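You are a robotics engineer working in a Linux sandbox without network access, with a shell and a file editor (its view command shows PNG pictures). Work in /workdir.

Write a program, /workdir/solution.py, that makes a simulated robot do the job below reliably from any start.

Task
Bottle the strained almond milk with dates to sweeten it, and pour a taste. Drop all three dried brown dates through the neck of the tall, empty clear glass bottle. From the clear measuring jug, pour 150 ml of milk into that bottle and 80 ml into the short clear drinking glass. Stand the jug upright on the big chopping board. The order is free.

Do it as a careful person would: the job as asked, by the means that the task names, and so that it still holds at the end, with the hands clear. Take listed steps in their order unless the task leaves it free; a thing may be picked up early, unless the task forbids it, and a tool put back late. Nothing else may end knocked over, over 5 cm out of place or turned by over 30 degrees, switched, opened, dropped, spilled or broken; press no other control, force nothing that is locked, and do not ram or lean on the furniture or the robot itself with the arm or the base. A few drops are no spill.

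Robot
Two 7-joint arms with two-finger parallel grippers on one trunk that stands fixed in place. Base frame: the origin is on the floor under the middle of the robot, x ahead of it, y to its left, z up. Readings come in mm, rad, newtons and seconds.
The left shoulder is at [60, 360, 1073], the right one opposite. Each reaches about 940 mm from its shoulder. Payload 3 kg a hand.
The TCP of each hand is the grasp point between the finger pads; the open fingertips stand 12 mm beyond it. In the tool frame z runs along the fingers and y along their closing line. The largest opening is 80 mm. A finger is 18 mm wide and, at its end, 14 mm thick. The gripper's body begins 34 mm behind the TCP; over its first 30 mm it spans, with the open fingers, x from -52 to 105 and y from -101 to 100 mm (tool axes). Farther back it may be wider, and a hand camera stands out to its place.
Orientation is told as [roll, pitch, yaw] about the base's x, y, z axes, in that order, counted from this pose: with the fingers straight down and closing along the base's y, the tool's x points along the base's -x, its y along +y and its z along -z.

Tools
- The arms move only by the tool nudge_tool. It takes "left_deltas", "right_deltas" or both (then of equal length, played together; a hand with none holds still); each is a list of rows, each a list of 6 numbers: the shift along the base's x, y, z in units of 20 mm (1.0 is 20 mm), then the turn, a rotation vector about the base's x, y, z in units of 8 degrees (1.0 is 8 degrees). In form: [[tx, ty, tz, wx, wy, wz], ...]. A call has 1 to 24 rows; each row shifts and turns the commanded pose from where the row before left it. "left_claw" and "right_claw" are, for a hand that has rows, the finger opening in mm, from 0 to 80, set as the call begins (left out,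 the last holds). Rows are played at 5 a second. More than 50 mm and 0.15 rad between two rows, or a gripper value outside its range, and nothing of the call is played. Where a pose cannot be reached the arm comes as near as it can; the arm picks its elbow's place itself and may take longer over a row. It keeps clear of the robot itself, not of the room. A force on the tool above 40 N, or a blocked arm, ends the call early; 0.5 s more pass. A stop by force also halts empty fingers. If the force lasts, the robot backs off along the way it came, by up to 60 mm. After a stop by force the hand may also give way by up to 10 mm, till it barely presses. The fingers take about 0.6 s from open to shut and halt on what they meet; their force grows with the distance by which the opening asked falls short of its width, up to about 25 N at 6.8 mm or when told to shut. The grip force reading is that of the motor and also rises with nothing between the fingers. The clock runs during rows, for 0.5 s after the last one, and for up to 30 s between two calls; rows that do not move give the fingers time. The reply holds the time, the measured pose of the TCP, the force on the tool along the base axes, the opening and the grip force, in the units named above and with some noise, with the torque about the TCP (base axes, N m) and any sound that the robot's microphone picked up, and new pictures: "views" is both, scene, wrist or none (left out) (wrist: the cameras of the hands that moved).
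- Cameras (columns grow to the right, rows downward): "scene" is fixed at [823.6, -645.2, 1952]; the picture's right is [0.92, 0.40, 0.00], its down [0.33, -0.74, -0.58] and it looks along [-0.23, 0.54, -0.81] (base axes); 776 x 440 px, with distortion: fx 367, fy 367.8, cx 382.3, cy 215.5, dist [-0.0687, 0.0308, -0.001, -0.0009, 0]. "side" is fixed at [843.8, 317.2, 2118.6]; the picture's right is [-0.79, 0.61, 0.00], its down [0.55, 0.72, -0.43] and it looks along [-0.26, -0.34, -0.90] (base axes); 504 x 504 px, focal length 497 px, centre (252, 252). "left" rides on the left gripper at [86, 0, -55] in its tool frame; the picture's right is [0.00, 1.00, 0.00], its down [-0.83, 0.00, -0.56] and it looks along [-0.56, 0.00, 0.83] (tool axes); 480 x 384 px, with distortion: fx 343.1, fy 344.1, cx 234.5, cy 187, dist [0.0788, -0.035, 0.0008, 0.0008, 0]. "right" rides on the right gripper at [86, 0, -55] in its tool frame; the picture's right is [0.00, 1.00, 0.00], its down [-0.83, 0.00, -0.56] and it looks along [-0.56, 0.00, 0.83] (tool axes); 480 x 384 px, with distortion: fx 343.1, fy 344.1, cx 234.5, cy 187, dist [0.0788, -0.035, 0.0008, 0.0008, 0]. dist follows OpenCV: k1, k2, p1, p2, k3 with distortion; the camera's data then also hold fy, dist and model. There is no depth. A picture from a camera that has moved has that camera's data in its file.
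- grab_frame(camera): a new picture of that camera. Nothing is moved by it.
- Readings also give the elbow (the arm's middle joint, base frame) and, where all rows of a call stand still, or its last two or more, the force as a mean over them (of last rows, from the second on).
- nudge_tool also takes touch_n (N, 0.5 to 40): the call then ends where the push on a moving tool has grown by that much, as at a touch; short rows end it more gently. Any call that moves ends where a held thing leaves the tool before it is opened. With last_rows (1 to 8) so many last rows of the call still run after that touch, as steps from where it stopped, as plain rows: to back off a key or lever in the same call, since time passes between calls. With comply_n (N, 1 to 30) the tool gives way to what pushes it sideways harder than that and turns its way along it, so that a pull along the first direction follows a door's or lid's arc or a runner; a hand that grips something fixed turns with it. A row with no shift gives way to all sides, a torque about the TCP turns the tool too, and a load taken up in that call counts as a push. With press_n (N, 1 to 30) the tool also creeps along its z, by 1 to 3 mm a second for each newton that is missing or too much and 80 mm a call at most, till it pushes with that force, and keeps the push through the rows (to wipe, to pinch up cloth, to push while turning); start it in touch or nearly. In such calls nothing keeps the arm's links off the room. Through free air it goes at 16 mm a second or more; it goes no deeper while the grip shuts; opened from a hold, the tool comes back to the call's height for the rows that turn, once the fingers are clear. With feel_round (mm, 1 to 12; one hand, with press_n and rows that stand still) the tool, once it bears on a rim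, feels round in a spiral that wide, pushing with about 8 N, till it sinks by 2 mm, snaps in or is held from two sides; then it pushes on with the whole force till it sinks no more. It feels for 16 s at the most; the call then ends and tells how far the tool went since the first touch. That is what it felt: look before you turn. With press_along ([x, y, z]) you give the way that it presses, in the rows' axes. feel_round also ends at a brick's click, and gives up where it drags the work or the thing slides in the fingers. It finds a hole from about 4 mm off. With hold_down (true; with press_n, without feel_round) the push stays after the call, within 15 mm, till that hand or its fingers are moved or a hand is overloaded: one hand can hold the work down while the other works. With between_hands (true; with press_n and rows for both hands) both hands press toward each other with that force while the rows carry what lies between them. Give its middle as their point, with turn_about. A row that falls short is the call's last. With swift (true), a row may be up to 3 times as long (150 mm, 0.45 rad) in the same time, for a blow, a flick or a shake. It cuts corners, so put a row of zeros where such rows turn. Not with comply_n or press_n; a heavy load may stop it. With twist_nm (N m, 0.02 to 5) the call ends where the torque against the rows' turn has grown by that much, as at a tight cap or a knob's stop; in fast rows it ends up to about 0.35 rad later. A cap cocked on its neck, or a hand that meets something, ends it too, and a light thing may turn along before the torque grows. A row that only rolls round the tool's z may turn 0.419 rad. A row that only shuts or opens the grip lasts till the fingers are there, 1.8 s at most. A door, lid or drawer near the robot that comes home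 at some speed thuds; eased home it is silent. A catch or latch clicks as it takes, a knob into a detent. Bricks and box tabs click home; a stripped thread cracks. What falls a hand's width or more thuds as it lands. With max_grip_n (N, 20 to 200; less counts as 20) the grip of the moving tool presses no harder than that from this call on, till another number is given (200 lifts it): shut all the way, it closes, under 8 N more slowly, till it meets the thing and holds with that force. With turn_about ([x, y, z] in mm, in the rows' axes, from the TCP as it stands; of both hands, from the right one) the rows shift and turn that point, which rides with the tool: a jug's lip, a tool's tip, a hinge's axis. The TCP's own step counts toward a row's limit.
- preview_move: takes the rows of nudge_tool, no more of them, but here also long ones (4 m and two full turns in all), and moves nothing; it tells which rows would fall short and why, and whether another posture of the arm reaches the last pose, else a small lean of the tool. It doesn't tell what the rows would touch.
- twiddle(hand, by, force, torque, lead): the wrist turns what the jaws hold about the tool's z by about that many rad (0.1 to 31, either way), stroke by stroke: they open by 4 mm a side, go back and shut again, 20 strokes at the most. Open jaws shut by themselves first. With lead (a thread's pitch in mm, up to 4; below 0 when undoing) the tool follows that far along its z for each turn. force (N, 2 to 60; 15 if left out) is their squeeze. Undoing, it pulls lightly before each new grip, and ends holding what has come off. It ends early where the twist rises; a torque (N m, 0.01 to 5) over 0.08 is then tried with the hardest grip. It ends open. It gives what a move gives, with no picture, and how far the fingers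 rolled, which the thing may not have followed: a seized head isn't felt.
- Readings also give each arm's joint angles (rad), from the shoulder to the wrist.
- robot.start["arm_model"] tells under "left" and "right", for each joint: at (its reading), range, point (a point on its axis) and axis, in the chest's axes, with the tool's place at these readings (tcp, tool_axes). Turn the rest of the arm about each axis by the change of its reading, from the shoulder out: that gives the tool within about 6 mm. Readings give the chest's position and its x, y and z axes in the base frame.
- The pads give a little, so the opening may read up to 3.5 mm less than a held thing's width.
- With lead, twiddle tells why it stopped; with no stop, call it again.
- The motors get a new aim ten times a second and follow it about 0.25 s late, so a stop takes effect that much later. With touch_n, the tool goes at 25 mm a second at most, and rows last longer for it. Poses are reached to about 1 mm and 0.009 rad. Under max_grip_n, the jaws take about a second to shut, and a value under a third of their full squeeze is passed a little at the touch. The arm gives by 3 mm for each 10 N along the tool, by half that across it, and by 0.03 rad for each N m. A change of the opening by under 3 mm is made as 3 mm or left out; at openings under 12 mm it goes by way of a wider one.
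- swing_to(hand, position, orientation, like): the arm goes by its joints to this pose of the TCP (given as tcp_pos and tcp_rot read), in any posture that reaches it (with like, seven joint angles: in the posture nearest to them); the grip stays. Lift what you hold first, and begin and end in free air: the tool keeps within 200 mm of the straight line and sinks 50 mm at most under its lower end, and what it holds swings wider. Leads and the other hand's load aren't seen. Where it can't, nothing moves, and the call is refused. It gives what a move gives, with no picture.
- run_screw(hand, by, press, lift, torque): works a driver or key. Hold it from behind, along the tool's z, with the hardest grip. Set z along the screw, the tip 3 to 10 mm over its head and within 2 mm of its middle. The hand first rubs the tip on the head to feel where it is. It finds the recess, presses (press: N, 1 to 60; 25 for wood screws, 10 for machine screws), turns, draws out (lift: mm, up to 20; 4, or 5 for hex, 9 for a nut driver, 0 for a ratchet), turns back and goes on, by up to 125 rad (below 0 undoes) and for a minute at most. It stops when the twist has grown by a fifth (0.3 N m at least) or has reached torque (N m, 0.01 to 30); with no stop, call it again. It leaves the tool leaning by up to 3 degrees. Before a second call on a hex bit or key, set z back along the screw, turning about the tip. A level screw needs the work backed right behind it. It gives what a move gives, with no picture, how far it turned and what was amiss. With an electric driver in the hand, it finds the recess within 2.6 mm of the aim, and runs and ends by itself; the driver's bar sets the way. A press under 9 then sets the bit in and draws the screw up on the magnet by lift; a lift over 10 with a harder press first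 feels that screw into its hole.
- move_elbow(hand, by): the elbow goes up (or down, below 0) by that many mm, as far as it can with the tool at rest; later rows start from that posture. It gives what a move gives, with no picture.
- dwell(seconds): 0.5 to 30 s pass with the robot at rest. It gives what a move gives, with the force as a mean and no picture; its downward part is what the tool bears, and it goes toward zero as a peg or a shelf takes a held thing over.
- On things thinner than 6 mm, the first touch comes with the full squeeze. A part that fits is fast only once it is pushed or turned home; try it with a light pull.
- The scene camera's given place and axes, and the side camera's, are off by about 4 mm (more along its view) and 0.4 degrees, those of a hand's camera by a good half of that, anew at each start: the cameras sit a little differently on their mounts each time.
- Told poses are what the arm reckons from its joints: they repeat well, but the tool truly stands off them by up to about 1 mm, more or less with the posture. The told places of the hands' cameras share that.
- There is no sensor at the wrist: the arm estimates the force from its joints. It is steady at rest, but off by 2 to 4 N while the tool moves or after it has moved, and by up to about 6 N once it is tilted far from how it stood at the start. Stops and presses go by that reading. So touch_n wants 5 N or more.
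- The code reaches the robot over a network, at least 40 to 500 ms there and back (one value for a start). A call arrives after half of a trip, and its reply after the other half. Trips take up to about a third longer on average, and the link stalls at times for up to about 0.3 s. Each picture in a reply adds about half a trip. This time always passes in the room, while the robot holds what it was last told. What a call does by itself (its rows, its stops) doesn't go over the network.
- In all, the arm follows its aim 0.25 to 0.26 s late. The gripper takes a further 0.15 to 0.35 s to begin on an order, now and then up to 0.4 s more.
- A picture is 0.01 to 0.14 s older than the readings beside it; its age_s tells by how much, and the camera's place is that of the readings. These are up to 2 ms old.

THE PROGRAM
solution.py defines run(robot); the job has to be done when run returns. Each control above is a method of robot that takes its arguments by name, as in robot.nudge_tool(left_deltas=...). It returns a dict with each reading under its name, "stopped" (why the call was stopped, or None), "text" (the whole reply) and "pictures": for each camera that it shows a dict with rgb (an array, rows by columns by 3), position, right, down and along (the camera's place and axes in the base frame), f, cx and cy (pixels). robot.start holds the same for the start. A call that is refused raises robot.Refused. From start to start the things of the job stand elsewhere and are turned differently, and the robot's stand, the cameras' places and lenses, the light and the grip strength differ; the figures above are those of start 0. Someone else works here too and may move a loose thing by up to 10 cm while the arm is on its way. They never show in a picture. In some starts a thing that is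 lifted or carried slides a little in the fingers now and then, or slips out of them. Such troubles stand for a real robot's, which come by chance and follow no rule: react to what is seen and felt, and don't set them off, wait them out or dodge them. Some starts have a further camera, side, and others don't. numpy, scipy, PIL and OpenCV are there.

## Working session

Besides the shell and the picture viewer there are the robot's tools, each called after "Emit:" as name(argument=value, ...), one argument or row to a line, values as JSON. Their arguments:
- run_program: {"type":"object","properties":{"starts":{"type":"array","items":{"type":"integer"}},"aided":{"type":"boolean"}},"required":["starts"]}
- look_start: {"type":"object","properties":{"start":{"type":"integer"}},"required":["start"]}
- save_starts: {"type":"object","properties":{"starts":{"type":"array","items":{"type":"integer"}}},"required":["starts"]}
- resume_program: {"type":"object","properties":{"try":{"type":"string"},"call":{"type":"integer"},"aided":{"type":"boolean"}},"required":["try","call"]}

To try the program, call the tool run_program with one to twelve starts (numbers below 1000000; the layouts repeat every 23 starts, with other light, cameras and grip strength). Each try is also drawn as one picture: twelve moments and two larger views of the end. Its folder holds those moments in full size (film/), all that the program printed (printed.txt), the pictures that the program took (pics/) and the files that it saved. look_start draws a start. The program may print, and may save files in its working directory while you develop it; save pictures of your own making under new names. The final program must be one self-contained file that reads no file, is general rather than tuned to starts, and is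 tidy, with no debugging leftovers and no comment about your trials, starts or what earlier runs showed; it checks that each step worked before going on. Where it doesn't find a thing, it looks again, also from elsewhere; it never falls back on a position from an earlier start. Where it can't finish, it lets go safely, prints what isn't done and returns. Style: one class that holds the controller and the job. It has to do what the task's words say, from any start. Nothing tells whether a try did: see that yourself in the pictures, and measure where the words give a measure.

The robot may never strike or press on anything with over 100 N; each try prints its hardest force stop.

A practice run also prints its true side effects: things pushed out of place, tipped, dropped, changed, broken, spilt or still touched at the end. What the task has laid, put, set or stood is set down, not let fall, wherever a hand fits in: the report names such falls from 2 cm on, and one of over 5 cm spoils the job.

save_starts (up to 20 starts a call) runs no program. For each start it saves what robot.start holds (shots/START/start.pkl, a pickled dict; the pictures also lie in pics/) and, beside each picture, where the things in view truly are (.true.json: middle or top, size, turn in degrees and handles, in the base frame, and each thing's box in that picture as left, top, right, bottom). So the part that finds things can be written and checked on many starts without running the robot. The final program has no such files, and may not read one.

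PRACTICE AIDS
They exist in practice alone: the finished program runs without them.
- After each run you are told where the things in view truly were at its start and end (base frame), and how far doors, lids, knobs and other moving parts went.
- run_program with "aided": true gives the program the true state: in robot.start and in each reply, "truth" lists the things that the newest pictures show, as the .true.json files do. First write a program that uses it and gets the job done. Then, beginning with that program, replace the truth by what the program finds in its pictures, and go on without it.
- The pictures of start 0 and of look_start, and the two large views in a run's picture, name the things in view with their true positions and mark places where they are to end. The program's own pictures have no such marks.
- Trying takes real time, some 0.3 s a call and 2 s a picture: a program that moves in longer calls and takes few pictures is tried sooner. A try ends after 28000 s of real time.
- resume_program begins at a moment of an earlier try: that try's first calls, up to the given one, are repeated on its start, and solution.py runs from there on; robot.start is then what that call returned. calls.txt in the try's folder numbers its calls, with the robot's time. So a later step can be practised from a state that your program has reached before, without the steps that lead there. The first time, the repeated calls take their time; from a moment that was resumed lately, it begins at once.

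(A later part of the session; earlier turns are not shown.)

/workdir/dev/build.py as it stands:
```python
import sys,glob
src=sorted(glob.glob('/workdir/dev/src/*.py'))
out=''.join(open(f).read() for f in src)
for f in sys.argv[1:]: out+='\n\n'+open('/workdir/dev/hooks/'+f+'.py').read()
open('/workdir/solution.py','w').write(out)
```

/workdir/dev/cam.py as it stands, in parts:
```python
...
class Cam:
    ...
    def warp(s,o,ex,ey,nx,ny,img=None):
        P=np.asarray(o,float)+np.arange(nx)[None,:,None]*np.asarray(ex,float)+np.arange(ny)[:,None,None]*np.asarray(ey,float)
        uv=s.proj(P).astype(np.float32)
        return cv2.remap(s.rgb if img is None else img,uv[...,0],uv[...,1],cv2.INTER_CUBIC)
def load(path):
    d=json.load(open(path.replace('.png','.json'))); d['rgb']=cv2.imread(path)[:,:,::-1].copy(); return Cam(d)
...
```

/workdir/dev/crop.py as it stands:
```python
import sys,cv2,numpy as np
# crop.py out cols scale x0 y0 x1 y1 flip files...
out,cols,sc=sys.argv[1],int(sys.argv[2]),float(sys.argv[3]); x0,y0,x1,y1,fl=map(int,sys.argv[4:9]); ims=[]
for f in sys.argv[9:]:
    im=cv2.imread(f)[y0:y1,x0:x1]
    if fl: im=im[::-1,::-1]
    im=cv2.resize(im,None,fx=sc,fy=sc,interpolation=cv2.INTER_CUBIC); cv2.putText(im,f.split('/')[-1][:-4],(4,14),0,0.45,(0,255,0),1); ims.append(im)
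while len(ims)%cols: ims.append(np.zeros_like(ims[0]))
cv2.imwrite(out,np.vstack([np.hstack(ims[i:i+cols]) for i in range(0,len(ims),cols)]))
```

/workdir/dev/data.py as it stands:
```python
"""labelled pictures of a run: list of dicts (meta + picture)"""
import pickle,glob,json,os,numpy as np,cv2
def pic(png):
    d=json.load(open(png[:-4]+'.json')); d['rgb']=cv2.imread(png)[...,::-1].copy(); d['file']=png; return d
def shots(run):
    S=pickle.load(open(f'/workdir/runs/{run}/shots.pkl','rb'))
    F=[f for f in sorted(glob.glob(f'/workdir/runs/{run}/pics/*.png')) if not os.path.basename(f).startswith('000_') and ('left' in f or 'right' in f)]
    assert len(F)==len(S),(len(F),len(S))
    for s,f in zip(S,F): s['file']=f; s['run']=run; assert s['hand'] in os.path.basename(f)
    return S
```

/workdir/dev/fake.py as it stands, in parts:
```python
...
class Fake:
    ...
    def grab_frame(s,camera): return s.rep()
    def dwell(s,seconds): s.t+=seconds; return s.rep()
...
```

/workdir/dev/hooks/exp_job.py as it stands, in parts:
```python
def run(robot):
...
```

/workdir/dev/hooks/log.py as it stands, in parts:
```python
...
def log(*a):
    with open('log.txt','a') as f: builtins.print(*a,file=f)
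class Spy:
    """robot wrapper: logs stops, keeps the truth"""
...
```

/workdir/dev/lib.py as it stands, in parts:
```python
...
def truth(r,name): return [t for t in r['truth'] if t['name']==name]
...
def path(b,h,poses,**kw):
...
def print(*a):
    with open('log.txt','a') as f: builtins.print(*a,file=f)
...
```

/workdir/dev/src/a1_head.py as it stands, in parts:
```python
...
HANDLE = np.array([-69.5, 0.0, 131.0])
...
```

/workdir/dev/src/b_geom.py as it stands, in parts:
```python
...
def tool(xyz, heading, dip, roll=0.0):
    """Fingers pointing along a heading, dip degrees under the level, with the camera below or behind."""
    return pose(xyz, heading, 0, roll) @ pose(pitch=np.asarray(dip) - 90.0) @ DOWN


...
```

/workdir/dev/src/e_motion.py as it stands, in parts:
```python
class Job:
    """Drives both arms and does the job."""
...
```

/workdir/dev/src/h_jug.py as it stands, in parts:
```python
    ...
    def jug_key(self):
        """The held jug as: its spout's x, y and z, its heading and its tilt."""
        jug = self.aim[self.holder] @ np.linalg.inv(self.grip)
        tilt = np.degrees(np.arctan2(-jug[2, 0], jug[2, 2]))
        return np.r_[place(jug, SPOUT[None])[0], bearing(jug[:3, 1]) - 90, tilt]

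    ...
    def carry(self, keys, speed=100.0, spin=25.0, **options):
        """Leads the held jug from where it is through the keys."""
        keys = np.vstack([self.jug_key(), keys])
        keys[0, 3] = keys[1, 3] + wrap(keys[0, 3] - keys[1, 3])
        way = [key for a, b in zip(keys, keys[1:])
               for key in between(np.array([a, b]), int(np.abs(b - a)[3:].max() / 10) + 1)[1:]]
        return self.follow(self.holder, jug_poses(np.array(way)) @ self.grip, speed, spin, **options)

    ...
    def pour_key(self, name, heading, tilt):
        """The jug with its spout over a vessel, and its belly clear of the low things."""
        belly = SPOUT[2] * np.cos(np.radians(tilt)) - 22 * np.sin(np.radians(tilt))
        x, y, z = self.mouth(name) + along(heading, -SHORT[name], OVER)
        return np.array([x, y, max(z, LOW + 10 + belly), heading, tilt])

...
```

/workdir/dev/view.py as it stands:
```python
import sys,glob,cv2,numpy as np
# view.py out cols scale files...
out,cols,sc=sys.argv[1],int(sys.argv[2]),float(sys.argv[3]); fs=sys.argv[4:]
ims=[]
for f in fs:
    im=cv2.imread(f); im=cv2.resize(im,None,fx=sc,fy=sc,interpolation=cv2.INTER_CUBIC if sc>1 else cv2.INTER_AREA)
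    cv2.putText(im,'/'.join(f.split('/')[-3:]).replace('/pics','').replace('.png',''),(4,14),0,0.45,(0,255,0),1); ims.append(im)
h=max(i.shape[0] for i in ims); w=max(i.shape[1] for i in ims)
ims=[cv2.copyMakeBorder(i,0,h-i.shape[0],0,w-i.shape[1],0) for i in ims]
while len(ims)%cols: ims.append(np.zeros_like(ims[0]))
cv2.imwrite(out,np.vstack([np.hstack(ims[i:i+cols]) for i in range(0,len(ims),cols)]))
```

Emit:
run_program(
  starts=[23,26,31,33,34,36,39,41,44,47,51,53],
  aided=true,
)

```text
start 23: the program ran to its end; ended at 211 s after 130 calls; force stops 0; side effects: none; picture: runs/017_start23/film.png
truly, at the start (base frame, mm): dried date middle [700.0, -199.0, 928.0], turned 90.0 degrees; glass bottle middle [589.0, 28.0, 1038.0], turned 90.0 degrees; dried date middle [792.0, -198.0, 927.0], turned 91.0 degrees; dried date middle [759.0, -71.0, 928.0], turned 90.0 degrees; measuring jug middle [793.0, 223.0, 972.0], turned -160.0 degrees; drinking glass middle [544.0, 203.0, 955.0], turned -172.0 degrees; big chopping board middle [708.0, -117.0, 910.0], turned 90.0 degrees
truly, at the end (base frame, mm): dried date middle [575.0, 26.0, 938.0], turned 8.0 degrees; glass bottle middle [589.0, 28.0, 1038.0], turned 90.0 degrees; dried date middle [610.0, 11.0, 938.0], turned 33.0 degrees; dried date middle [591.0, 54.0, 938.0], turned -172.0 degrees; measuring jug middle [550.0, -158.0, 992.0], turned 139.0 degrees; drinking glass middle [544.0, 203.0, 955.0], turned -172.0 degrees; big chopping board middle [708.0, -117.0, 910.0], turned 90.0 degrees; almond jar lid middle [530.0, 640.0, 1034.0], turned 90.0 degrees; funnel middle [555.0, 368.0, 962.0], turned 90.0 degrees
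truly, parts that move: hanging ring turns from -80 (shut) to 80 (open) degrees: -0 at the start, -0 to -0 on the way, -0 at the end

start 26: the program ran to its end; ended at 248 s after 131 calls; force stops 0; side effects: none; picture: runs/017_start26/film.png
truly, at the start (base frame, mm): dried date middle [700.0, -199.0, 928.0], turned 90.0 degrees; glass bottle middle [589.0, 28.0, 1038.0], turned 90.0 degrees; dried date middle [792.0, -198.0, 927.0], turned 91.0 degrees; dried date middle [759.0, -71.0, 928.0], turned 90.0 degrees; measuring jug middle [764.0, 212.0, 972.0], turned -172.0 degrees; drinking glass middle [585.0, 216.0, 955.0], turned 23.0 degrees; big chopping board middle [708.0, -117.0, 910.0], turned 90.0 degrees
truly, at the end (base frame, mm): dried date middle [576.0, 45.0, 938.0], turned 81.0 degrees; glass bottle middle [589.0, 28.0, 1038.0], turned 90.0 degrees; dried date middle [602.0, 26.0, 938.0], turned 100.0 degrees; dried date middle [574.0, 4.0, 938.0], turned -42.0 degrees; measuring jug middle [548.0, -159.0, 992.0], turned 138.0 degrees; drinking glass middle [585.0, 216.0, 955.0], turned 23.0 degrees; big chopping board middle [708.0, -117.0, 910.0], turned 90.0 degrees; funnel middle [555.0, 368.0, 962.0], turned 90.0 degrees
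truly, parts that move: hanging ring turns from -80 (shut) to 80 (open) degrees: -0 at the start, -0 to -0 on the way, -0 at the end

start 31: the program ran to its end; ended at 216 s after 131 calls; force stops 0; side effects: none; picture: runs/017_start31/film.png
truly, at the start (base frame, mm): dried date middle [647.0, -264.0, 928.0], turned 93.0 degrees; glass bottle middle [525.0, -43.0, 1038.0], turned 93.0 degrees; dried date middle [738.0, -259.0, 927.0], turned 94.0 degrees; dried date middle [700.0, -134.0, 928.0], turned 93.0 degrees; measuring jug middle [840.0, 189.0, 972.0], turned -158.0 degrees; drinking glass middle [510.0, 159.0, 955.0], turned 176.0 degrees; big chopping board middle [651.0, -182.0, 910.0], turned 93.0 degrees
truly, at the end (base frame, mm): dried date middle [506.0, -46.0, 935.0], turned -150.0 degrees; glass bottle middle [525.0, -43.0, 1038.0], turned 93.0 degrees; dried date middle [553.0, -44.0, 938.0], turned 80.0 degrees; dried date middle [527.0, -17.0, 938.0], turned 160.0 degrees; measuring jug middle [482.0, -213.0, 992.0], turned 153.0 degrees; drinking glass middle [510.0, 159.0, 955.0], turned 175.0 degrees; big chopping board middle [651.0, -182.0, 910.0], turned 93.0 degrees; almond jar lid middle [480.0, 640.0, 1034.0], turned 90.0 degrees; funnel middle [505.0, 368.0, 962.0], turned 90.0 degrees
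truly, parts that move: hanging ring turns from -80 (shut) to 80 (open) degrees: -0 at the start, -0 to -0 on the way, -0 at the end

start 33: the program ran to its end; ended at 270 s after 131 calls; force stops 0; side effects: none; picture: runs/017_start33/film.png
truly, at the start (base frame, mm): dried date middle [663.0, -240.0, 928.0], turned 97.0 degrees; glass bottle middle [526.0, -28.0, 1038.0], turned 97.0 degrees; dried date middle [754.0, -229.0, 927.0], turned 98.0 degrees; dried date middle [706.0, -107.0, 928.0], turned 97.0 degrees; measuring jug middle [744.0, 213.0, 972.0], turned 154.0 degrees; drinking glass middle [473.0, 155.0, 955.0], turned -179.0 degrees; big chopping board middle [661.0, -158.0, 910.0], turned 97.0 degrees
truly, at the end (base frame, mm): dried date middle [541.0, -46.0, 938.0], turned -111.0 degrees; glass bottle middle [526.0, -28.0, 1038.0], turned 97.0 degrees; dried date middle [519.0, -17.0, 937.0], turned 10.0 degrees; dried date middle [503.0, -40.0, 939.0], turned -66.0 degrees; measuring jug middle [691.0, -27.0, 992.0], turned 102.0 degrees; drinking glass middle [473.0, 155.0, 955.0], turned -179.0 degrees; big chopping board middle [661.0, -158.0, 910.0], turned 97.0 degrees; almond jar lid middle [480.0, 640.0, 1034.0], turned 90.0 degrees; funnel middle [505.0, 368.0, 962.0], turned 90.0 degrees
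truly, parts that move: hanging ring turns from -80 (shut) to 80 (open) degrees: -0 at the start, -0 to -0 on the way, -0 at the end

start 34: the program ran to its end; ended at 239 s after 130 calls; force stops 0; side effects: none; picture: runs/017_start34/film.png
truly, at the start (base frame, mm): dried date middle [700.0, -199.0, 928.0], turned 90.0 degrees; glass bottle middle [589.0, 28.0, 1038.0], turned 90.0 degrees; dried date middle [792.0, -198.0, 927.0], turned 91.0 degrees; dried date middle [759.0, -71.0, 928.0], turned 90.0 degrees; measuring jug middle [770.0, 216.0, 972.0], turned 149.0 degrees; drinking glass middle [525.0, 223.0, 955.0], turned 100.0 degrees; big chopping board middle [708.0, -117.0, 910.0], turned 90.0 degrees
truly, at the end (base frame, mm): dried date middle [600.0, 47.0, 938.0], turned -17.0 degrees; glass bottle middle [589.0, 28.0, 1038.0], turned 90.0 degrees; dried date middle [574.0, 19.0, 937.0], turned -62.0 degrees; dried date middle [595.0, 16.0, 939.0], turned -60.0 degrees; measuring jug middle [518.0, -208.0, 992.0], turned 164.0 degrees; drinking glass middle [525.0, 223.0, 955.0], turned 100.0 degrees; big chopping board middle [708.0, -117.0, 910.0], turned 90.0 degrees; almond jar lid middle [530.0, 640.0, 1034.0], turned 90.0 degrees; funnel middle [555.0, 368.0, 962.0], turned 90.0 degrees
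truly, parts that move: hanging ring turns from -80 (shut) to 80 (open) degrees: -0 at the start, -0 to -0 on the way, -0 at the end

start 36: the program ran to its end; ended at 240 s after 130 calls; force stops 0; side effects: none; picture: runs/017_start36/film.png
truly, at the start (base frame, mm): dried date middle [651.0, -248.0, 928.0], turned 90.0 degrees; glass bottle middle [539.0, -22.0, 1038.0], turned 90.0 degrees; dried date middle [742.0, -248.0, 927.0], turned 91.0 degrees; dried date middle [709.0, -121.0, 928.0], turned 90.0 degrees; measuring jug middle [739.0, 174.0, 972.0], turned -177.0 degrees; drinking glass middle [464.0, 139.0, 955.0], turned 32.0 degrees; big chopping board middle [658.0, -167.0, 910.0], turned 90.0 degrees; bottle lid middle [476.0, 24.0, 926.0], turned 90.0 degrees
truly, at the end (base frame, mm): dried date middle [548.0, 1.0, 940.0], turned 12.0 degrees; glass bottle middle [539.0, -22.0, 1038.0], turned 90.0 degrees; dried date middle [519.0, -17.0, 939.0], turned -171.0 degrees; dried date middle [561.0, -43.0, 938.0], turned 41.0 degrees; measuring jug middle [488.0, -264.0, 992.0], turned 153.0 degrees; drinking glass middle [464.0, 139.0, 955.0], turned 32.0 degrees; big chopping board middle [658.0, -167.0, 910.0], turned 90.0 degrees; funnel middle [505.0, 318.0, 962.0], turned 90.0 degrees
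truly, parts that move: hanging ring turns from -80 (shut) to 80 (open) degrees: -0 at the start, -0 to -0 on the way, -0 at the end

start 39: the program ran to its end; ended at 222 s after 131 calls; force stops 0; side effects: none; picture: runs/017_start39/film.png
truly, at the start (base frame, mm): dried date middle [700.0, -199.0, 928.0], turned 90.0 degrees; glass bottle middle [589.0, 28.0, 1038.0], turned 90.0 degrees; dried date middle [792.0, -198.0, 927.0], turned 91.0 degrees; dried date middle [759.0, -71.0, 928.0], turned 90.0 degrees; measuring jug middle [877.0, 224.0, 972.0], turned -158.0 degrees; drinking glass middle [483.0, 182.0, 955.0], turned 135.0 degrees; big chopping board middle [708.0, -117.0, 910.0], turned 90.0 degrees
truly, at the end (base frame, mm): dried date middle [582.0, 49.0, 938.0], turned 50.0 degrees; glass bottle middle [589.0, 28.0, 1038.0], turned 90.0 degrees; dried date middle [585.0, 26.0, 939.0], turned 47.0 degrees; dried date middle [596.0, 12.0, 939.0], turned 41.0 degrees; measuring jug middle [516.0, -211.0, 992.0], turned 146.0 degrees; drinking glass middle [483.0, 182.0, 955.0], turned 135.0 degrees; big chopping board middle [708.0, -117.0, 910.0], turned 90.0 degrees; almond jar lid middle [530.0, 640.0, 1034.0], turned 90.0 degrees; funnel middle [555.0, 368.0, 962.0], turned 90.0 degrees
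truly, parts that move: hanging ring turns from -80 (shut) to 80 (open) degrees: -0 at the start, -0 to -0 on the way, -0 at the end

start 41: the program ran to its end; ended at 208 s after 129 calls; force stops 0; side effects: none; picture: runs/017_start41/film.png
truly, at the start (base frame, mm): dried date middle [673.0, -254.0, 928.0], turned 85.0 degrees; glass bottle middle [583.0, -18.0, 1038.0], turned 85.0 degrees; dried date middle [764.0, -262.0, 927.0], turned 85.0 degrees; dried date middle [743.0, -132.0, 928.0], turned 85.0 degrees; measuring jug middle [778.0, 243.0, 972.0], turned 178.0 degrees; drinking glass middle [590.0, 174.0, 955.0], turned 49.0 degrees; big chopping board middle [688.0, -173.0, 910.0], turned 85.0 degrees
truly, at the end (base frame, mm): dried date middle [566.0, -18.0, 938.0], turned 13.0 degrees; glass bottle middle [583.0, -17.0, 1038.0], turned 85.0 degrees; dried date middle [598.0, -38.0, 938.0], turned -155.0 degrees; dried date middle [589.0, -1.0, 938.0], turned 6.0 degrees; measuring jug middle [502.0, -198.0, 992.0], turned 154.0 degrees; drinking glass middle [590.0, 174.0, 955.0], turned 49.0 degrees; big chopping board middle [688.0, -173.0, 910.0], turned 85.0 degrees; almond jar lid middle [530.0, 640.0, 1034.0], turned 90.0 degrees; funnel middle [555.0, 368.0, 962.0], turned 90.0 degrees
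truly, parts that move: hanging ring turns from -80 (shut) to 80 (open) degrees: -0 at the start, -0 to -0 on the way, -0 at the end

start 44: the program ran to its end; ended at 227 s after 131 calls; force stops 0; side effects: spilled 15 ml or g; something was spilt; picture: runs/017_start44/film.png
truly, at the start (base frame, mm): dried date middle [700.0, -199.0, 928.0], turned 90.0 degrees; glass bottle middle [589.0, 28.0, 1038.0], turned 90.0 degrees; dried date middle [792.0, -198.0, 927.0], turned 91.0 degrees; dried date middle [759.0, -71.0, 928.0], turned 90.0 degrees; measuring jug middle [747.0, 218.0, 972.0], turned -175.0 degrees; drinking glass middle [509.0, 162.0, 955.0], turned 2.0 degrees; big chopping board middle [708.0, -117.0, 910.0], turned 90.0 degrees
truly, at the end (base frame, mm): dried date middle [571.0, 34.0, 935.0], turned 83.0 degrees; glass bottle middle [589.0, 28.0, 1038.0], turned 90.0 degrees; dried date middle [597.0, 45.0, 937.0], turned -174.0 degrees; dried date middle [593.0, 14.0, 938.0], turned -168.0 degrees; measuring jug middle [523.0, -198.0, 992.0], turned 168.0 degrees; drinking glass middle [509.0, 162.0, 955.0], turned 2.0 degrees; big chopping board middle [708.0, -117.0, 910.0], turned 90.0 degrees; funnel middle [555.0, 368.0, 962.0], turned 90.0 degrees
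truly, parts that move: hanging ring turns from -80 (shut) to 80 (open) degrees: -0 at the start, -0 to -0 on the way, -0 at the end

start 47: the program ran to its end; ended at 243 s after 130 calls; force stops 0; side effects: none; picture: runs/017_start47/film.png
truly, at the start (base frame, mm): dried date middle [700.0, -199.0, 928.0], turned 90.0 degrees; glass bottle middle [589.0, 28.0, 1038.0], turned 90.0 degrees; dried date middle [792.0, -198.0, 927.0], turned 91.0 degrees; dried date middle [759.0, -71.0, 928.0], turned 90.0 degrees; measuring jug middle [746.0, 205.0, 972.0], turned 163.0 degrees; drinking glass middle [514.0, 200.0, 955.0], turned -32.0 degrees; big chopping board middle [708.0, -117.0, 910.0], turned 90.0 degrees
truly, at the end (base frame, mm): dried date middle [598.0, 14.0, 938.0], turned 53.0 degrees; glass bottle middle [589.0, 28.0, 1038.0], turned 90.0 degrees; dried date middle [565.0, 30.0, 937.0], turned -119.0 degrees; dried date middle [598.0, 47.0, 938.0], turned 1.0 degrees; measuring jug middle [521.0, -204.0, 992.0], turned 160.0 degrees; drinking glass middle [514.0, 200.0, 955.0], turned -32.0 degrees; big chopping board middle [708.0, -117.0, 910.0], turned 90.0 degrees; almond jar lid middle [530.0, 640.0, 1034.0], turned 90.0 degrees; funnel middle [555.0, 368.0, 962.0], turned 90.0 degrees
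truly, parts that move: hanging ring turns from -80 (shut) to 80 (open) degrees: -0 at the start, -0 to -0 on the way, -0 at the end

start 51: the program ran to its end; ended at 244 s after 154 calls; force stops 0; side effects: none; picture: runs/017_start51/film.png
truly, at the start (base frame, mm): dried date middle [552.0, -21.0, 928.0], turned -86.0 degrees; glass bottle middle [679.0, -239.0, 1038.0], turned -86.0 degrees; dried date middle [461.0, -28.0, 927.0], turned -85.0 degrees; dried date middle [502.0, -152.0, 928.0], turned -85.0 degrees; measuring jug middle [701.0, 254.0, 972.0], turned -21.0 degrees; drinking glass middle [382.0, 275.0, 955.0], turned -114.0 degrees; big chopping board middle [550.0, -103.0, 910.0], turned -85.0 degrees
truly, at the end (base frame, mm): dried date middle [665.0, -213.0, 938.0], turned -145.0 degrees; glass bottle middle [679.0, -239.0, 1038.0], turned -86.0 degrees; dried date middle [690.0, -230.0, 937.0], turned -135.0 degrees; dried date middle [694.0, -254.0, 938.0], turned 71.0 degrees; measuring jug middle [585.0, 8.0, 992.0], turned 120.0 degrees; drinking glass middle [382.0, 275.0, 955.0], turned -115.0 degrees; big chopping board middle [550.0, -103.0, 910.0], turned -85.0 degrees; funnel middle [405.0, 418.0, 962.0], turned 90.0 degrees; almond jar lid middle [380.0, 690.0, 1034.0], turned 90.0 degrees; blender cup middle [631.0, -466.0, 984.0], turned 90.0 degrees; cream bowl middle [580.0, 455.0, 932.0], turned 90.0 degrees
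truly, parts that move: hanging ring turns from -80 (shut) to 80 (open) degrees: -0 at the start, -0 to -0 on the way, -0 at the end

start 53: the program ran to its end; ended at 242 s after 131 calls; force stops 0; side effects: none; picture: runs/017_start53/film.png
truly, at the start (base frame, mm): dried date middle [743.0, -234.0, 928.0], turned 104.0 degrees; glass bottle middle [578.0, -42.0, 1038.0], turned 104.0 degrees; dried date middle [831.0, -211.0, 927.0], turned 105.0 degrees; dried date middle [768.0, -96.0, 928.0], turned 105.0 degrees; measuring jug middle [771.0, 240.0, 972.0], turned 90.0 degrees; drinking glass middle [545.0, 230.0, 955.0], turned -161.0 degrees; big chopping board middle [730.0, -153.0, 910.0], turned 105.0 degrees
truly, at the end (base frame, mm): dried date middle [592.0, -67.0, 940.0], turned 31.0 degrees; glass bottle middle [578.0, -42.0, 1038.0], turned 104.0 degrees; dried date middle [554.0, -28.0, 937.0], turned 61.0 degrees; dried date middle [592.0, -35.0, 938.0], turned 8.0 degrees; measuring jug middle [559.0, -205.0, 992.0], turned 164.0 degrees; drinking glass middle [545.0, 230.0, 955.0], turned -161.0 degrees; big chopping board middle [730.0, -153.0, 910.0], turned 105.0 degrees; almond jar lid middle [580.0, 640.0, 1034.0], turned 90.0 degrees; funnel middle [605.0, 368.0, 962.0], turned 90.0 degrees
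truly, parts that move: hanging ring turns from -80 (shut) to 80 (open) degrees: -0 at the start, -0 to -0 on the way, -0 at the end; third peninsula chest drawer slides from 0 (shut) to 475 (open) mm: 0 at the start, 0 to 0 on the way, 0 at the end
```

```bash
cd /workdir; for d in runs/017_start*; do echo "== $d: $(grep -E 'fingers (right|left) (15|12|0) |left the tool' $d/log.txt | sed -E "s/ +fingers (right|left) //; s/\{'max_grip_n': ([0-9]+)\}/m\1/; s/.*\[([0-9]+) t=([0-9.]+)\] STOP nudge_tool stopped in row ([0-9]+).*/EV(call \1 row \3)/" | head -14 | tr '\n' '|') $(grep -c 'preview says' $d/log.txt) $(grep -c 'not arrived' $d/log.txt) $(grep -c MOVED $d/log.txt)"; done; grep -h "fall short" runs/017_start*/log.txt | cut -c1-250 | head; tail -22 runs/017_start44/log.txt | cut -c1-250
```

```text
== runs/017_start23: 15 16.7 13.0 m20|15 16.6 6.5 m20|15 17.3 14.1 m20|0 22.0 38.3 m200| 0 0 0
== runs/017_start26: 15 17.8 9.2 {}|15 16.6 7.9 {}|15 17.5 10.9 {}|0 21.8 31.1 {}| 0 1 0
== runs/017_start31: 15 17.6 12.3 {}|15 16.5 7.5 {}|15 17.4 12.0 {}|0 21.8 27.6 {}| 0 0 0
== runs/017_start33: 15 17.6 9.1 m20|15 16.7 7.2 m20|15 17.6 12.1 m20|0 21.9 33.9 m200| 0 0 0
== runs/017_start34: 15 17.4 8.0 {}|15 16.8 4.6 {}|15 17.6 9.2 {}|0 21.9 31.2 {}| 0 1 0
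== runs/017_start36: 15 17.6 10.8 {}|15 16.6 6.8 {}|15 17.6 12.6 {}|0 21.8 38.7 {}| 0 0 0
== runs/017_start39: 15 17.1 13.9 m20|15 16.5 9.2 m20|15 17.1 10.6 m20|0 21.8 32.9 m200| 0 0 0
== runs/017_start41: 15 17.8 7.7 {}|15 16.8 4.6 {}|15 17.8 8.6 {}|0 21.8 24.8 {}| 0 0 0
== runs/017_start44: 15 17.6 10.7 {}|15 16.8 5.8 {}|15 17.6 12.0 {}|0 21.8 39.1 {}| 0 0 0
== runs/017_start47: 15 17.2 10.8 {}|15 16.6 5.7 {}|15 17.5 12.1 {}|0 21.8 42.1 {}| 0 1 0
== runs/017_start51: 15 17.5 10.4 m20|15 16.5 7.0 m20|15 17.5 10.9 m20|0 21.8 35.2 m200|0 21.8 35.2 m200| 0 0 0
== runs/017_start53: 15 17.3 9.7 {}|15 16.5 6.5 {}|15 17.5 10.1 {}|0 21.9 29.5 {}| 0 1 1
   fingers right 15 17.6 12.0 {}
[52 t=82.1] pick_date [] -> right 26.2s
   dates [[617.0, 21.0, 938.0], [566.0, 38.0, 937.0], [601.0, 50.0, 938.0]]
[61 t=95.0] drop_date ['right'] -> True 27.1s
   jug [763.94 219.48 900.  ] 5.0 0
   fingers left 0 21.8 39.1 {}
[66 t=104.2] grasp_jug ['left'] -> True 12.1s
[68 t=108.2] lift_jug [] -> True 9.2s
[68 t=108.2] take_jug [] -> True 24.3s
[72 t=117.4] retire ['right'] -> None 6.9s
[78 t=131.6] bring_jug ['bottle'] -> -150 60.3s
   q [ 0.31  0.39  0.2   1.15 -0.45  1.39 -2.1 ] [-0.01  0.01  0.04  1.85  0.7   1.39 -1.81] true (array([ 710.28,   97.5 , 1114.  ]), -150.0, 40) believed [ 627.97   50.5  1184.   -150.     40.  ]
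   q [ 0.46  0.08  0.23  1.63 -0.98  1.2  -1.67] true (array([ 661.28,   70.5 , 1154.  ]), -150.0, 69) believed [ 594.2   31.  1170.  -150.    69.5]
[103 t=173.3] retire ['right'] -> None 17.9s
[107 t=181.3] bring_jug ['glass'] -> -45 111.6s
   q [ 0.2  -0.41  0.13  2.08 -0.15  1.85 -0.49] [ 0.82 -0.41 -0.01  2.45  0.1   0.67 -0.21] true (array([ 411.02,  260.98, 1064.  ]), -45.0, 40) believed [ 477.18  193.82 1135.    -45.     40.  ]
   q [ 0.3   0.3   0.26  1.55 -0.35  2.33 -0.29] true (array([ 451.23,  221.19, 1016.  ]), -44.0, 75) believed [ 501.93  169.07 1023.    -45.     75.5 ]
[122 t=205.4] retire ['right'] -> None 6.2s
   jug [ 539.63 -201.53  920.  ] -12.0 0
[130 t=223.7] stand_jug [] -> True 77.9s
[131 t=226.9] retire ['left'] -> None 4.9s
[131 t=226.9] retire ['right'] -> None 0.0s
```

```bash
cd /workdir/dev; python3 - <<'E'
from data import *
S=[s for s in shots('017_start44') if s['note']]
print([s['note'] for s in S])
import subprocess
subprocess.run(['python3','view.py','v.png','4','0.8']+[s['file'] for s in S])
E
```

```text
['bottle over', 'bottle 57.5', 'bottle 60.5', 'bottle 63.5', 'bottle 66.5', 'bottle 69.5', 'bottle done', 'glass over', 'glass 72.5', 'glass 75.5', 'glass done']
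```

View /workdir/dev/v.png

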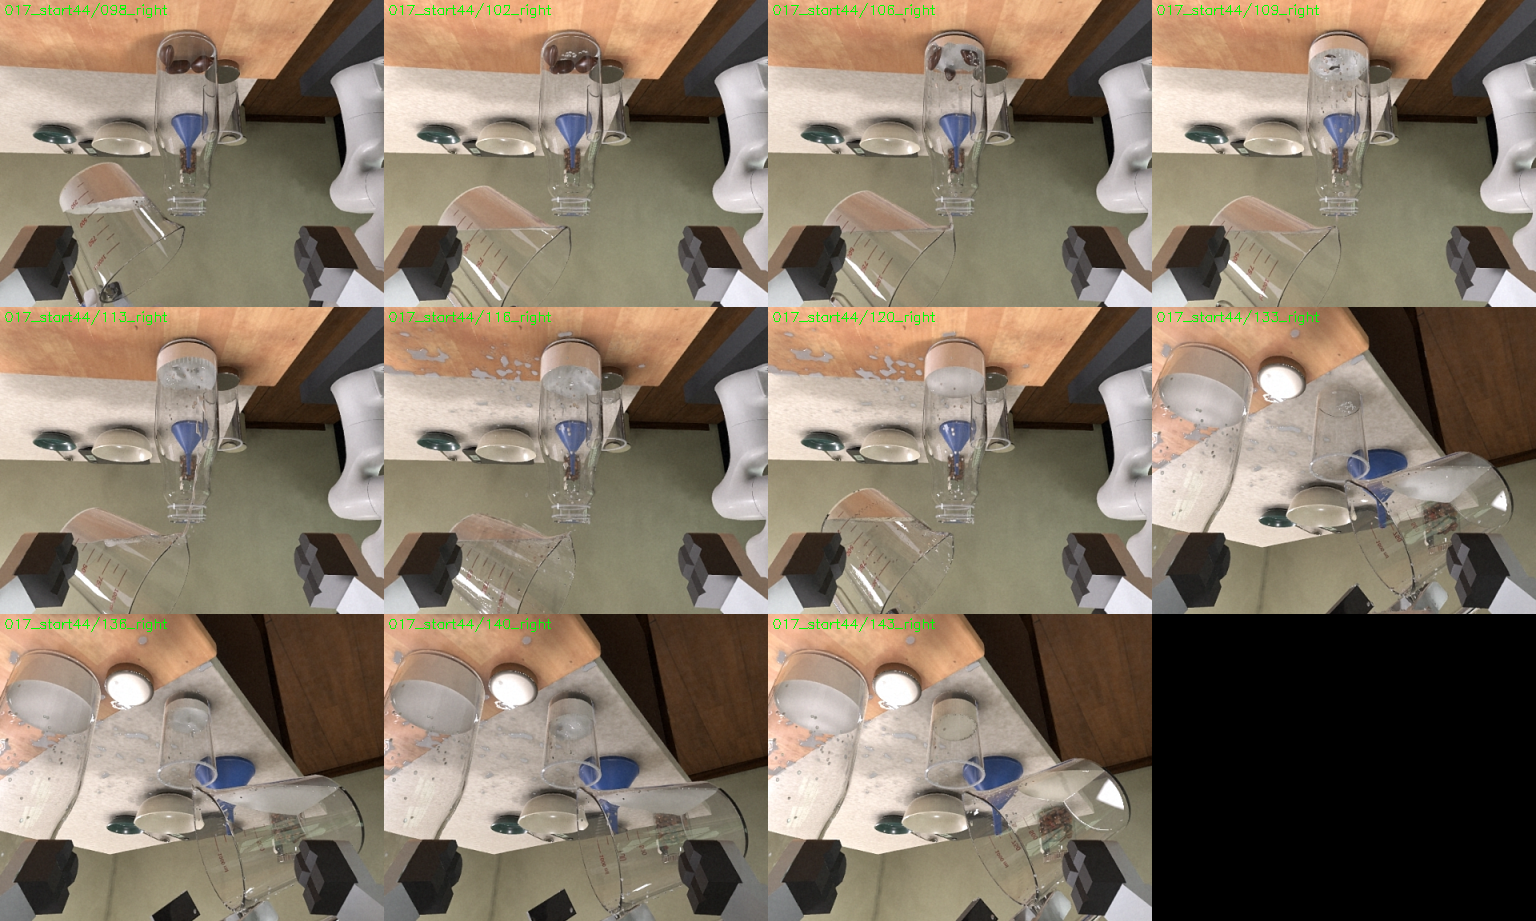

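```bash
cd /workdir/dev; python3 - <<'E'
from data import *
np.set_printoptions(precision=1,suppress=True)
S=[s for s in shots('017_start44') if s['note']]
for s in S:
    j=s['truth']['measuring jug'][0]; T=s['tcp']['left']; print(s['note'],s['t'],j['centre'],j['tilt'],j['yaw'],T[:3,:3].T@(np.array(j['centre'])-T[:3,3]))
E
python3 crop.py v.png 3 2.2 20 150 280 384 1 ../runs/017_start44/pics/{109,113,116}_right.png; sed -n 84,96p ../runs/017_start44/calls.txt | tr '\n' ';'; grep -h "not arrived\|MOVED" ../runs/017_start*/log.txt | cut -c1-200
```

```text
bottle over 133.2 [691.0, 87.0, 1175.0] 42 30.0 [-35.5  -0.   71.7]
bottle 57.5 140.1 [685.0, 84.0, 1205.0] 58 30.0 [-35.7  -0.1  70.7]
bottle 60.5 144.8 [684.0, 83.0, 1210.0] 61 30.0 [-35.9  -0.1  71.1]
bottle 63.5 149.5 [681.0, 82.0, 1216.0] 64 30.0 [-35.7  -0.3  70.5]
bottle 66.5 154.2 [680.0, 80.0, 1221.0] 67 30.0 [-35.6   0.3  70.9]
bottle 69.5 159.0 [676.0, 79.0, 1226.0] 69 30.0 [-36.6  -0.2  70.7]
bottle done 163.4 [687.0, 84.0, 1199.0] 55 30.0 [-36.6   0.1  71. ]
glass over 183.5 [431.0, 240.0, 1068.0] 63 135.0 [-36.9  -0.2  70.9]
glass 72.5 189.2 [436.0, 235.0, 1083.0] 72 135.0 [-36.3  -0.3  70.9]
glass 75.5 193.9 [439.0, 233.0, 1088.0] 75 136.0 [-36.5  -0.   70.7]
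glass done 198.4 [428.0, 243.0, 1069.0] 61 135.0 [-36.3  -0.6  70.3]
84 141.7 s nudge_tool;85 144.8 s dwell;86 145.0 s grab_frame;87 146.4 s nudge_tool;88 149.5 s dwell;89 149.7 s grab_frame;90 151.1 s nudge_tool;91 154.2 s dwell;92 154.4 s grab_frame;93 155.8 s nudge_tool;94 159.0 s dwell;95 159.2 s grab_frame;96 160.7 s nudge_tool;   not arrived left [ 1.58 -0.54 -2.3 ] [-0.    0.01  0.01] [ 0.43  0.25  0.42  1.9  -0.2   0.76  0.23]
   not arrived left [ 0.19 -0.39 -5.5 ] [ 0.    0.01 -0.  ] [ 0.55  0.34  0.45  1.75 -0.39  0.89  0.83]
   not arrived left [ 0.69 -0.89 -2.3 ] [-0.  0.  0.] [ 0.49  0.36  0.52  1.75 -0.42  0.9   0.84]
   not arrived left [ 0.66 -0.11 -4.8 ] [-0. -0.  0.] [ 0.5   0.43  0.51  1.63 -0.45  0.96  0.9 ]
MOVED jug 8.688253360426364
```

View /workdir/dev/v.png

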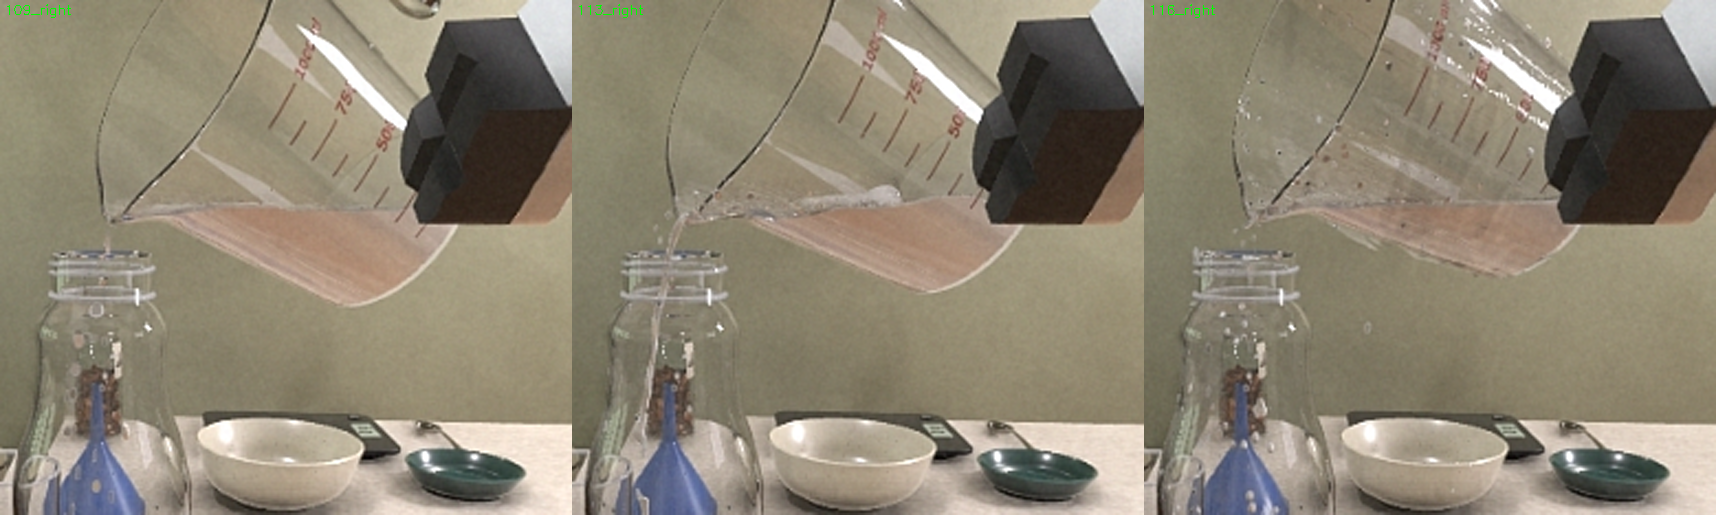

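```bash
cd /workdir/dev; cat > t6.py <<'E'
from data import *
from cam import *
import sys
rows=[]
for r in sorted(glob.glob('/workdir/runs/017_*')):
    S=[s for s in shots(os.path.basename(r)) if s['note'].startswith('bottle') and s['note'][-1].isdigit()]
    ims=[]
    for s in S[-4:]:
        c=load(s['file']); b=np.array(s['truth']['glass bottle'][0]['centre'][:2]+[1156.]); j=np.array(s['truth']['measuring jug'][0]['centre'])
        ex=np.cross(b-c.p,[0,0,1]); ex/=np.linalg.norm(ex); 
        if ex@(j-b)<0: ex=-ex
        im=c.warp(b-ex*35+[0,0,60],ex*1.0,[0,0,-1.0],200,110)[...,::-1].copy(); cv2.putText(im,r[-2:]+' '+s['note'][7:],(2,10),0,0.4,(0,255,0),1); ims.append(im)
    while len(ims)<4: ims.append(ims[0]*0)
    rows.append(np.hstack(ims))
cv2.imwrite('v.png',np.hstack([np.vstack(rows[:6]),np.vstack(rows[6:])]))
E
python3 t6.py
```

```text
(no output)
```

View /workdir/dev/v.png

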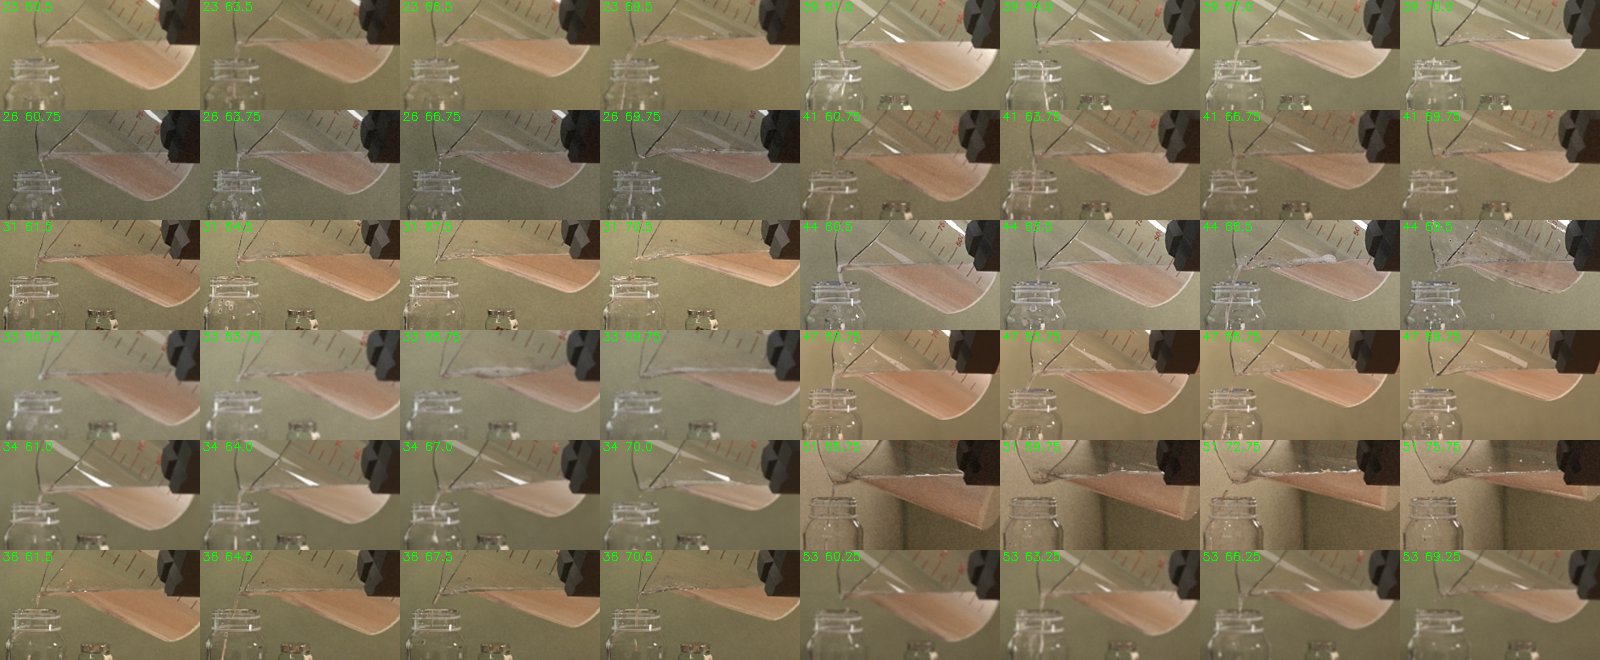

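```bash
cd /workdir/dev; sed -n 76,84p ../runs/017_start44/calls.txt | tr '\n' ';'; python3 - <<'E'
from data import *
np.set_printoptions(precision=1,suppress=True,linewidth=200)
for r in sorted(glob.glob('/workdir/runs/017_*')):
    S=[s for s in shots(os.path.basename(r)) if s['note']]
    o=[]
    for s in S:
        j=s['truth']['measuring jug'][0]; T=s['tcp'][s['holder']]; J=T@np.linalg.inv(s['grip']); 
        o.append((J[:3,:3].T@(np.array(j['centre'])-J[:3,3])))
    o=np.array(o); print(r[-2:],'x',o[:,0]+17,'\n   z',o[:,2]-72)
E
cat > hooks/exp_slosh.py <<'E'
def run(robot):
    spy=Spy(robot); j=Job(spy); h='left'
    j.state=spy.dwell(seconds=0.5)
    j.holder=h; j.things={'bottle':np.array([589,28,920.])}
    for dip in (70,75,80):
        j.grip=tool(HANDLE,0,dip); 
        if abs(j.jug_key()[4]-42)<1: break
    log(j.jug_key())
    for t in (57.5,60.5,63.5,66.5,69.5):
        j.carry(j.pour_key('bottle',-150,t),spin=6)
        if t<62: j.state=spy.dwell(seconds=2.5); continue
        t0=spy.t
        while spy.t<t0+3.2:
            r=spy.grab_frame(camera='right'); log(t,spy.t,spy.truth['measuring jug'][0]['centre'],spy.truth['measuring jug'][0]['tilt'])
E
python3 build.py log exp_slosh
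```

```text
76 129.6 s swing_to;77 131.6 s swing_to;78 131.8 s grab_frame;79 133.2 s nudge_tool;80 133.3 s grab_frame;81 136.9 s nudge_tool;82 140.1 s dwell;83 140.3 s grab_frame;84 141.7 s nudge_tool;23 x [ 0.4  0.3  0.5  0.1 -0.2  0.7  0.3  0.7  1.1  1.2  0.3] 
   z [-0.2 -0.3 -0.8 -0.3 -0.6 -0.6  0.   0.5 -0.6 -0.2  0.6]
26 x [0.9 1.2 0.6 1.3 1.7 1.9 1.  0.9 1.4 0.6 0.5] 
   z [-0.4  0.4 -0.  -0.1  0.4  0.1  0.3 -0.1  0.9 -0.2  0.8]
31 x [ 0.3 -0.1  0.  -0.2 -0.   0.6  0.2  0.7  0.2  1.1  0.7] 
   z [-0.  -0.1  0.2 -0.1  0.2 -0.1  0.6 -0.   0.1  0.1  0.6]
33 x [1.  0.3 0.7 0.5 1.2 1.4 0.8 0.7 0.8 1.5 1.4] 
   z [ 0.1  0.2 -0.   0.1  0.1  0.4 -0.1  0.6  0.2  1.1  0.7]
34 x [-1.7 -1.3 -0.8 -1.  -1.7 -0.9 -1.2 -0.9 -0.9 -1.  -1. ] 
   z [-1.7 -2.1 -1.7 -1.8 -1.6 -1.7 -2.4 -1.6 -1.7 -1.5 -1.7]
36 x [0.4 1.1 1.2 1.2 1.  1.  0.9 0.3 1.1 1.  1.3] 
   z [-0.8  0.  -0.1 -0.   0.3 -0.4 -0.3  0.1  0.9  0.7  0.1]
39 x [0.2 0.8 1.  0.2 0.8 1.1 0.8 1.  0.8 1.7 1. ] 
   z [-0.5 -0.7 -0.4 -0.3 -0.4 -0.1  0.   0.6 -0.5 -0.4 -0.2]
41 x [0.7 0.4 0.6 1.2 1.  0.8 1.4 1.4 0.7 0.7 1.6] 
   z [ 0.6 -0.2  0.3 -0.2  0.5  0.5  0.1  0.   0.4  0.3  0.2]
44 x [0.3 0.3 0.6 0.2 0.2 1.1 1.2 1.5 0.9 1.1 0.8] 
   z [-1.1 -0.  -0.4  0.1 -0.3  0.2 -0.1  0.1 -0.   0.2  0.5]
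47 x [-0.   0.6  0.9  0.6  1.   0.6  0.8  1.5  1.2  1.   1.4] 
   z [-0.   0.2 -0.4  0.3 -0.1 -0.9 -0.1 -0.4 -0.1  0.2  0. ]
51 x [0.6 0.2 1.  0.6 1.  0.7 0.7 1.2 1.  0.9 0.9] 
   z [-0.   0.2 -0.7  0.  -0.1 -0.4  0.6  0.3 -0.2  0.4  0.6]
53 x [-0.3  0.2  0.4 -0.4  0.1  0.5 -0.1  0.9  0.1  5.8  6.4] 
   z [-0.5 -0.6  0.1 -0.4 -0.1 -0.4  0.2 -0.8  0.   4.9  5.3]
```

Emit:
resume_program(
  try="017_start44",
  call=80,
  aided=true,
)

```text
start 44: the program did not end by itself; ended at 3231 s after 11673 calls; force stops 0; side effects: measuring jug tipped; spilled 15 ml or g; measuring jug is still touched; something was spilt; picture: runs/018_start44/film.png
truly, at the start (base frame, mm): dried date middle [700.0, -199.0, 928.0], turned 90.0 degrees; glass bottle middle [589.0, 28.0, 1038.0], turned 90.0 degrees; dried date middle [792.0, -198.0, 927.0], turned 91.0 degrees; dried date middle [759.0, -71.0, 928.0], turned 90.0 degrees; measuring jug middle [747.0, 218.0, 972.0], turned -175.0 degrees; drinking glass middle [509.0, 162.0, 955.0], turned 2.0 degrees; big chopping board middle [708.0, -117.0, 910.0], turned 90.0 degrees
truly, at the end (base frame, mm): dried date middle [572.0, 34.0, 938.0], turned 81.0 degrees; glass bottle middle [589.0, 28.0, 1038.0], turned 90.0 degrees; dried date middle [611.0, 29.0, 938.0], turned -44.0 degrees; dried date middle [599.0, 7.0, 938.0], turned -163.0 degrees; measuring jug middle [670.0, 76.0, 1211.0], turned 30.0 degrees; drinking glass middle [509.0, 162.0, 955.0], turned 2.0 degrees; big chopping board middle [708.0, -117.0, 910.0], turned 90.0 degrees; hanging ring middle [843.0, -180.0, 952.0], turned to -0.0 degrees (shut -80.0, open 80.0); cinnamon stick middle [878.0, -261.0, 925.0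], turned 27.0 degrees; bottle lid middle [526.0, 73.0, 926.0], turned 90.0 degrees; cinnamon stick middle [892.0, -278.0, 925.0], turned 20.0 degrees; copper measuring scoop middle [923.0, -197.0, 931.0], turned 52.0 degrees; blender cup middle [781.0, -516.0, 984.0], turned 90.0 degrees; steel measuring cup middle [883.0, -114.0, 943.0], turned -121.0 degrees
truly, parts that move: hanging ring turns from -80 (shut) to 80 (open) degrees: -0 at the start, -0 to -0 on the way, -0 at the end; second peninsula chest drawer slides from 0 (shut) to 475 (open) mm: 0 at the start, 0 to 0 on the way, 0 at the end
```

```bash
cd /workdir; ls runs/018_start44/pics | wc -l; du -sh runs/018_start44; df -h /workdir | tail -1; head -30 runs/018_start44/log.txt | cut -c1-100; sed -n '80,100p' runs/018_start44/calls.txt | tr '\n' ';'
```

```text
23336
3.3G	runs/018_start44
/dev/vda        252G  5.4G   76G   7% /
[ 594.32   31.55 1169.21 -150.     42.22]
63.5 147.3 [681.0, 82.0, 1216.0] 64
63.5 147.3 [681.0, 82.0, 1216.0] 64
63.5 147.3 [681.0, 82.0, 1216.0] 64
63.5 147.3 [681.0, 82.0, 1216.0] 64
63.5 147.3 [681.0, 82.0, 1216.0] 64
63.5 147.3 [681.0, 82.0, 1216.0] 64
63.5 147.3 [681.0, 82.0, 1216.0] 64
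63.5 147.3 [681.0, 82.0, 1216.0] 64
63.5 147.3 [681.0, 82.0, 1216.0] 64
63.5 147.3 [681.0, 82.0, 1216.0] 64
63.5 147.3 [681.0, 82.0, 1216.0] 64
63.5 147.3 [681.0, 82.0, 1216.0] 64
63.5 147.3 [681.0, 82.0, 1216.0] 64
63.5 147.3 [681.0, 82.0, 1216.0] 64
63.5 147.3 [681.0, 82.0, 1216.0] 64
63.5 147.3 [681.0, 82.0, 1216.0] 64
63.5 147.3 [681.0, 82.0, 1216.0] 64
63.5 147.3 [681.0, 82.0, 1216.0] 64
63.5 147.3 [681.0, 82.0, 1216.0] 64
63.5 147.3 [681.0, 82.0, 1216.0] 64
63.5 147.3 [681.0, 82.0, 1216.0] 64
63.5 147.3 [681.0, 82.0, 1216.0] 64
63.5 147.3 [681.0, 82.0, 1216.0] 64
63.5 147.3 [681.0, 82.0, 1216.0] 64
63.5 147.3 [681.0, 82.0, 1216.0] 64
63.5 147.3 [681.0, 82.0, 1216.0] 64
63.5 147.3 [681.0, 82.0, 1216.0] 64
63.5 147.3 [681.0, 82.0, 1216.0] 64
63.5 147.3 [681.0, 82.0, 1216.0] 64
80 133.3 s grab_frame;81 134.6 s dwell;82 138.2 s nudge_tool;83 141.4 s dwell;84 142.7 s nudge_tool;85 145.9 s dwell;86 147.3 s nudge_tool;87 147.5 s grab_frame;88 147.8 s grab_frame;89 148.0 s grab_frame;90 148.3 s grab_frame;91 148.6 s grab_frame;92 148.8 s grab_frame;93 149.1 s grab_frame;94 149.3 s grab_frame;95 149.6 s grab_frame;96 149.9 s grab_frame;97 150.2 s grab_frame;98 150.4 s grab_frame;99 150.7 s grab_frame;100 150.9 s grab_frame;
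```

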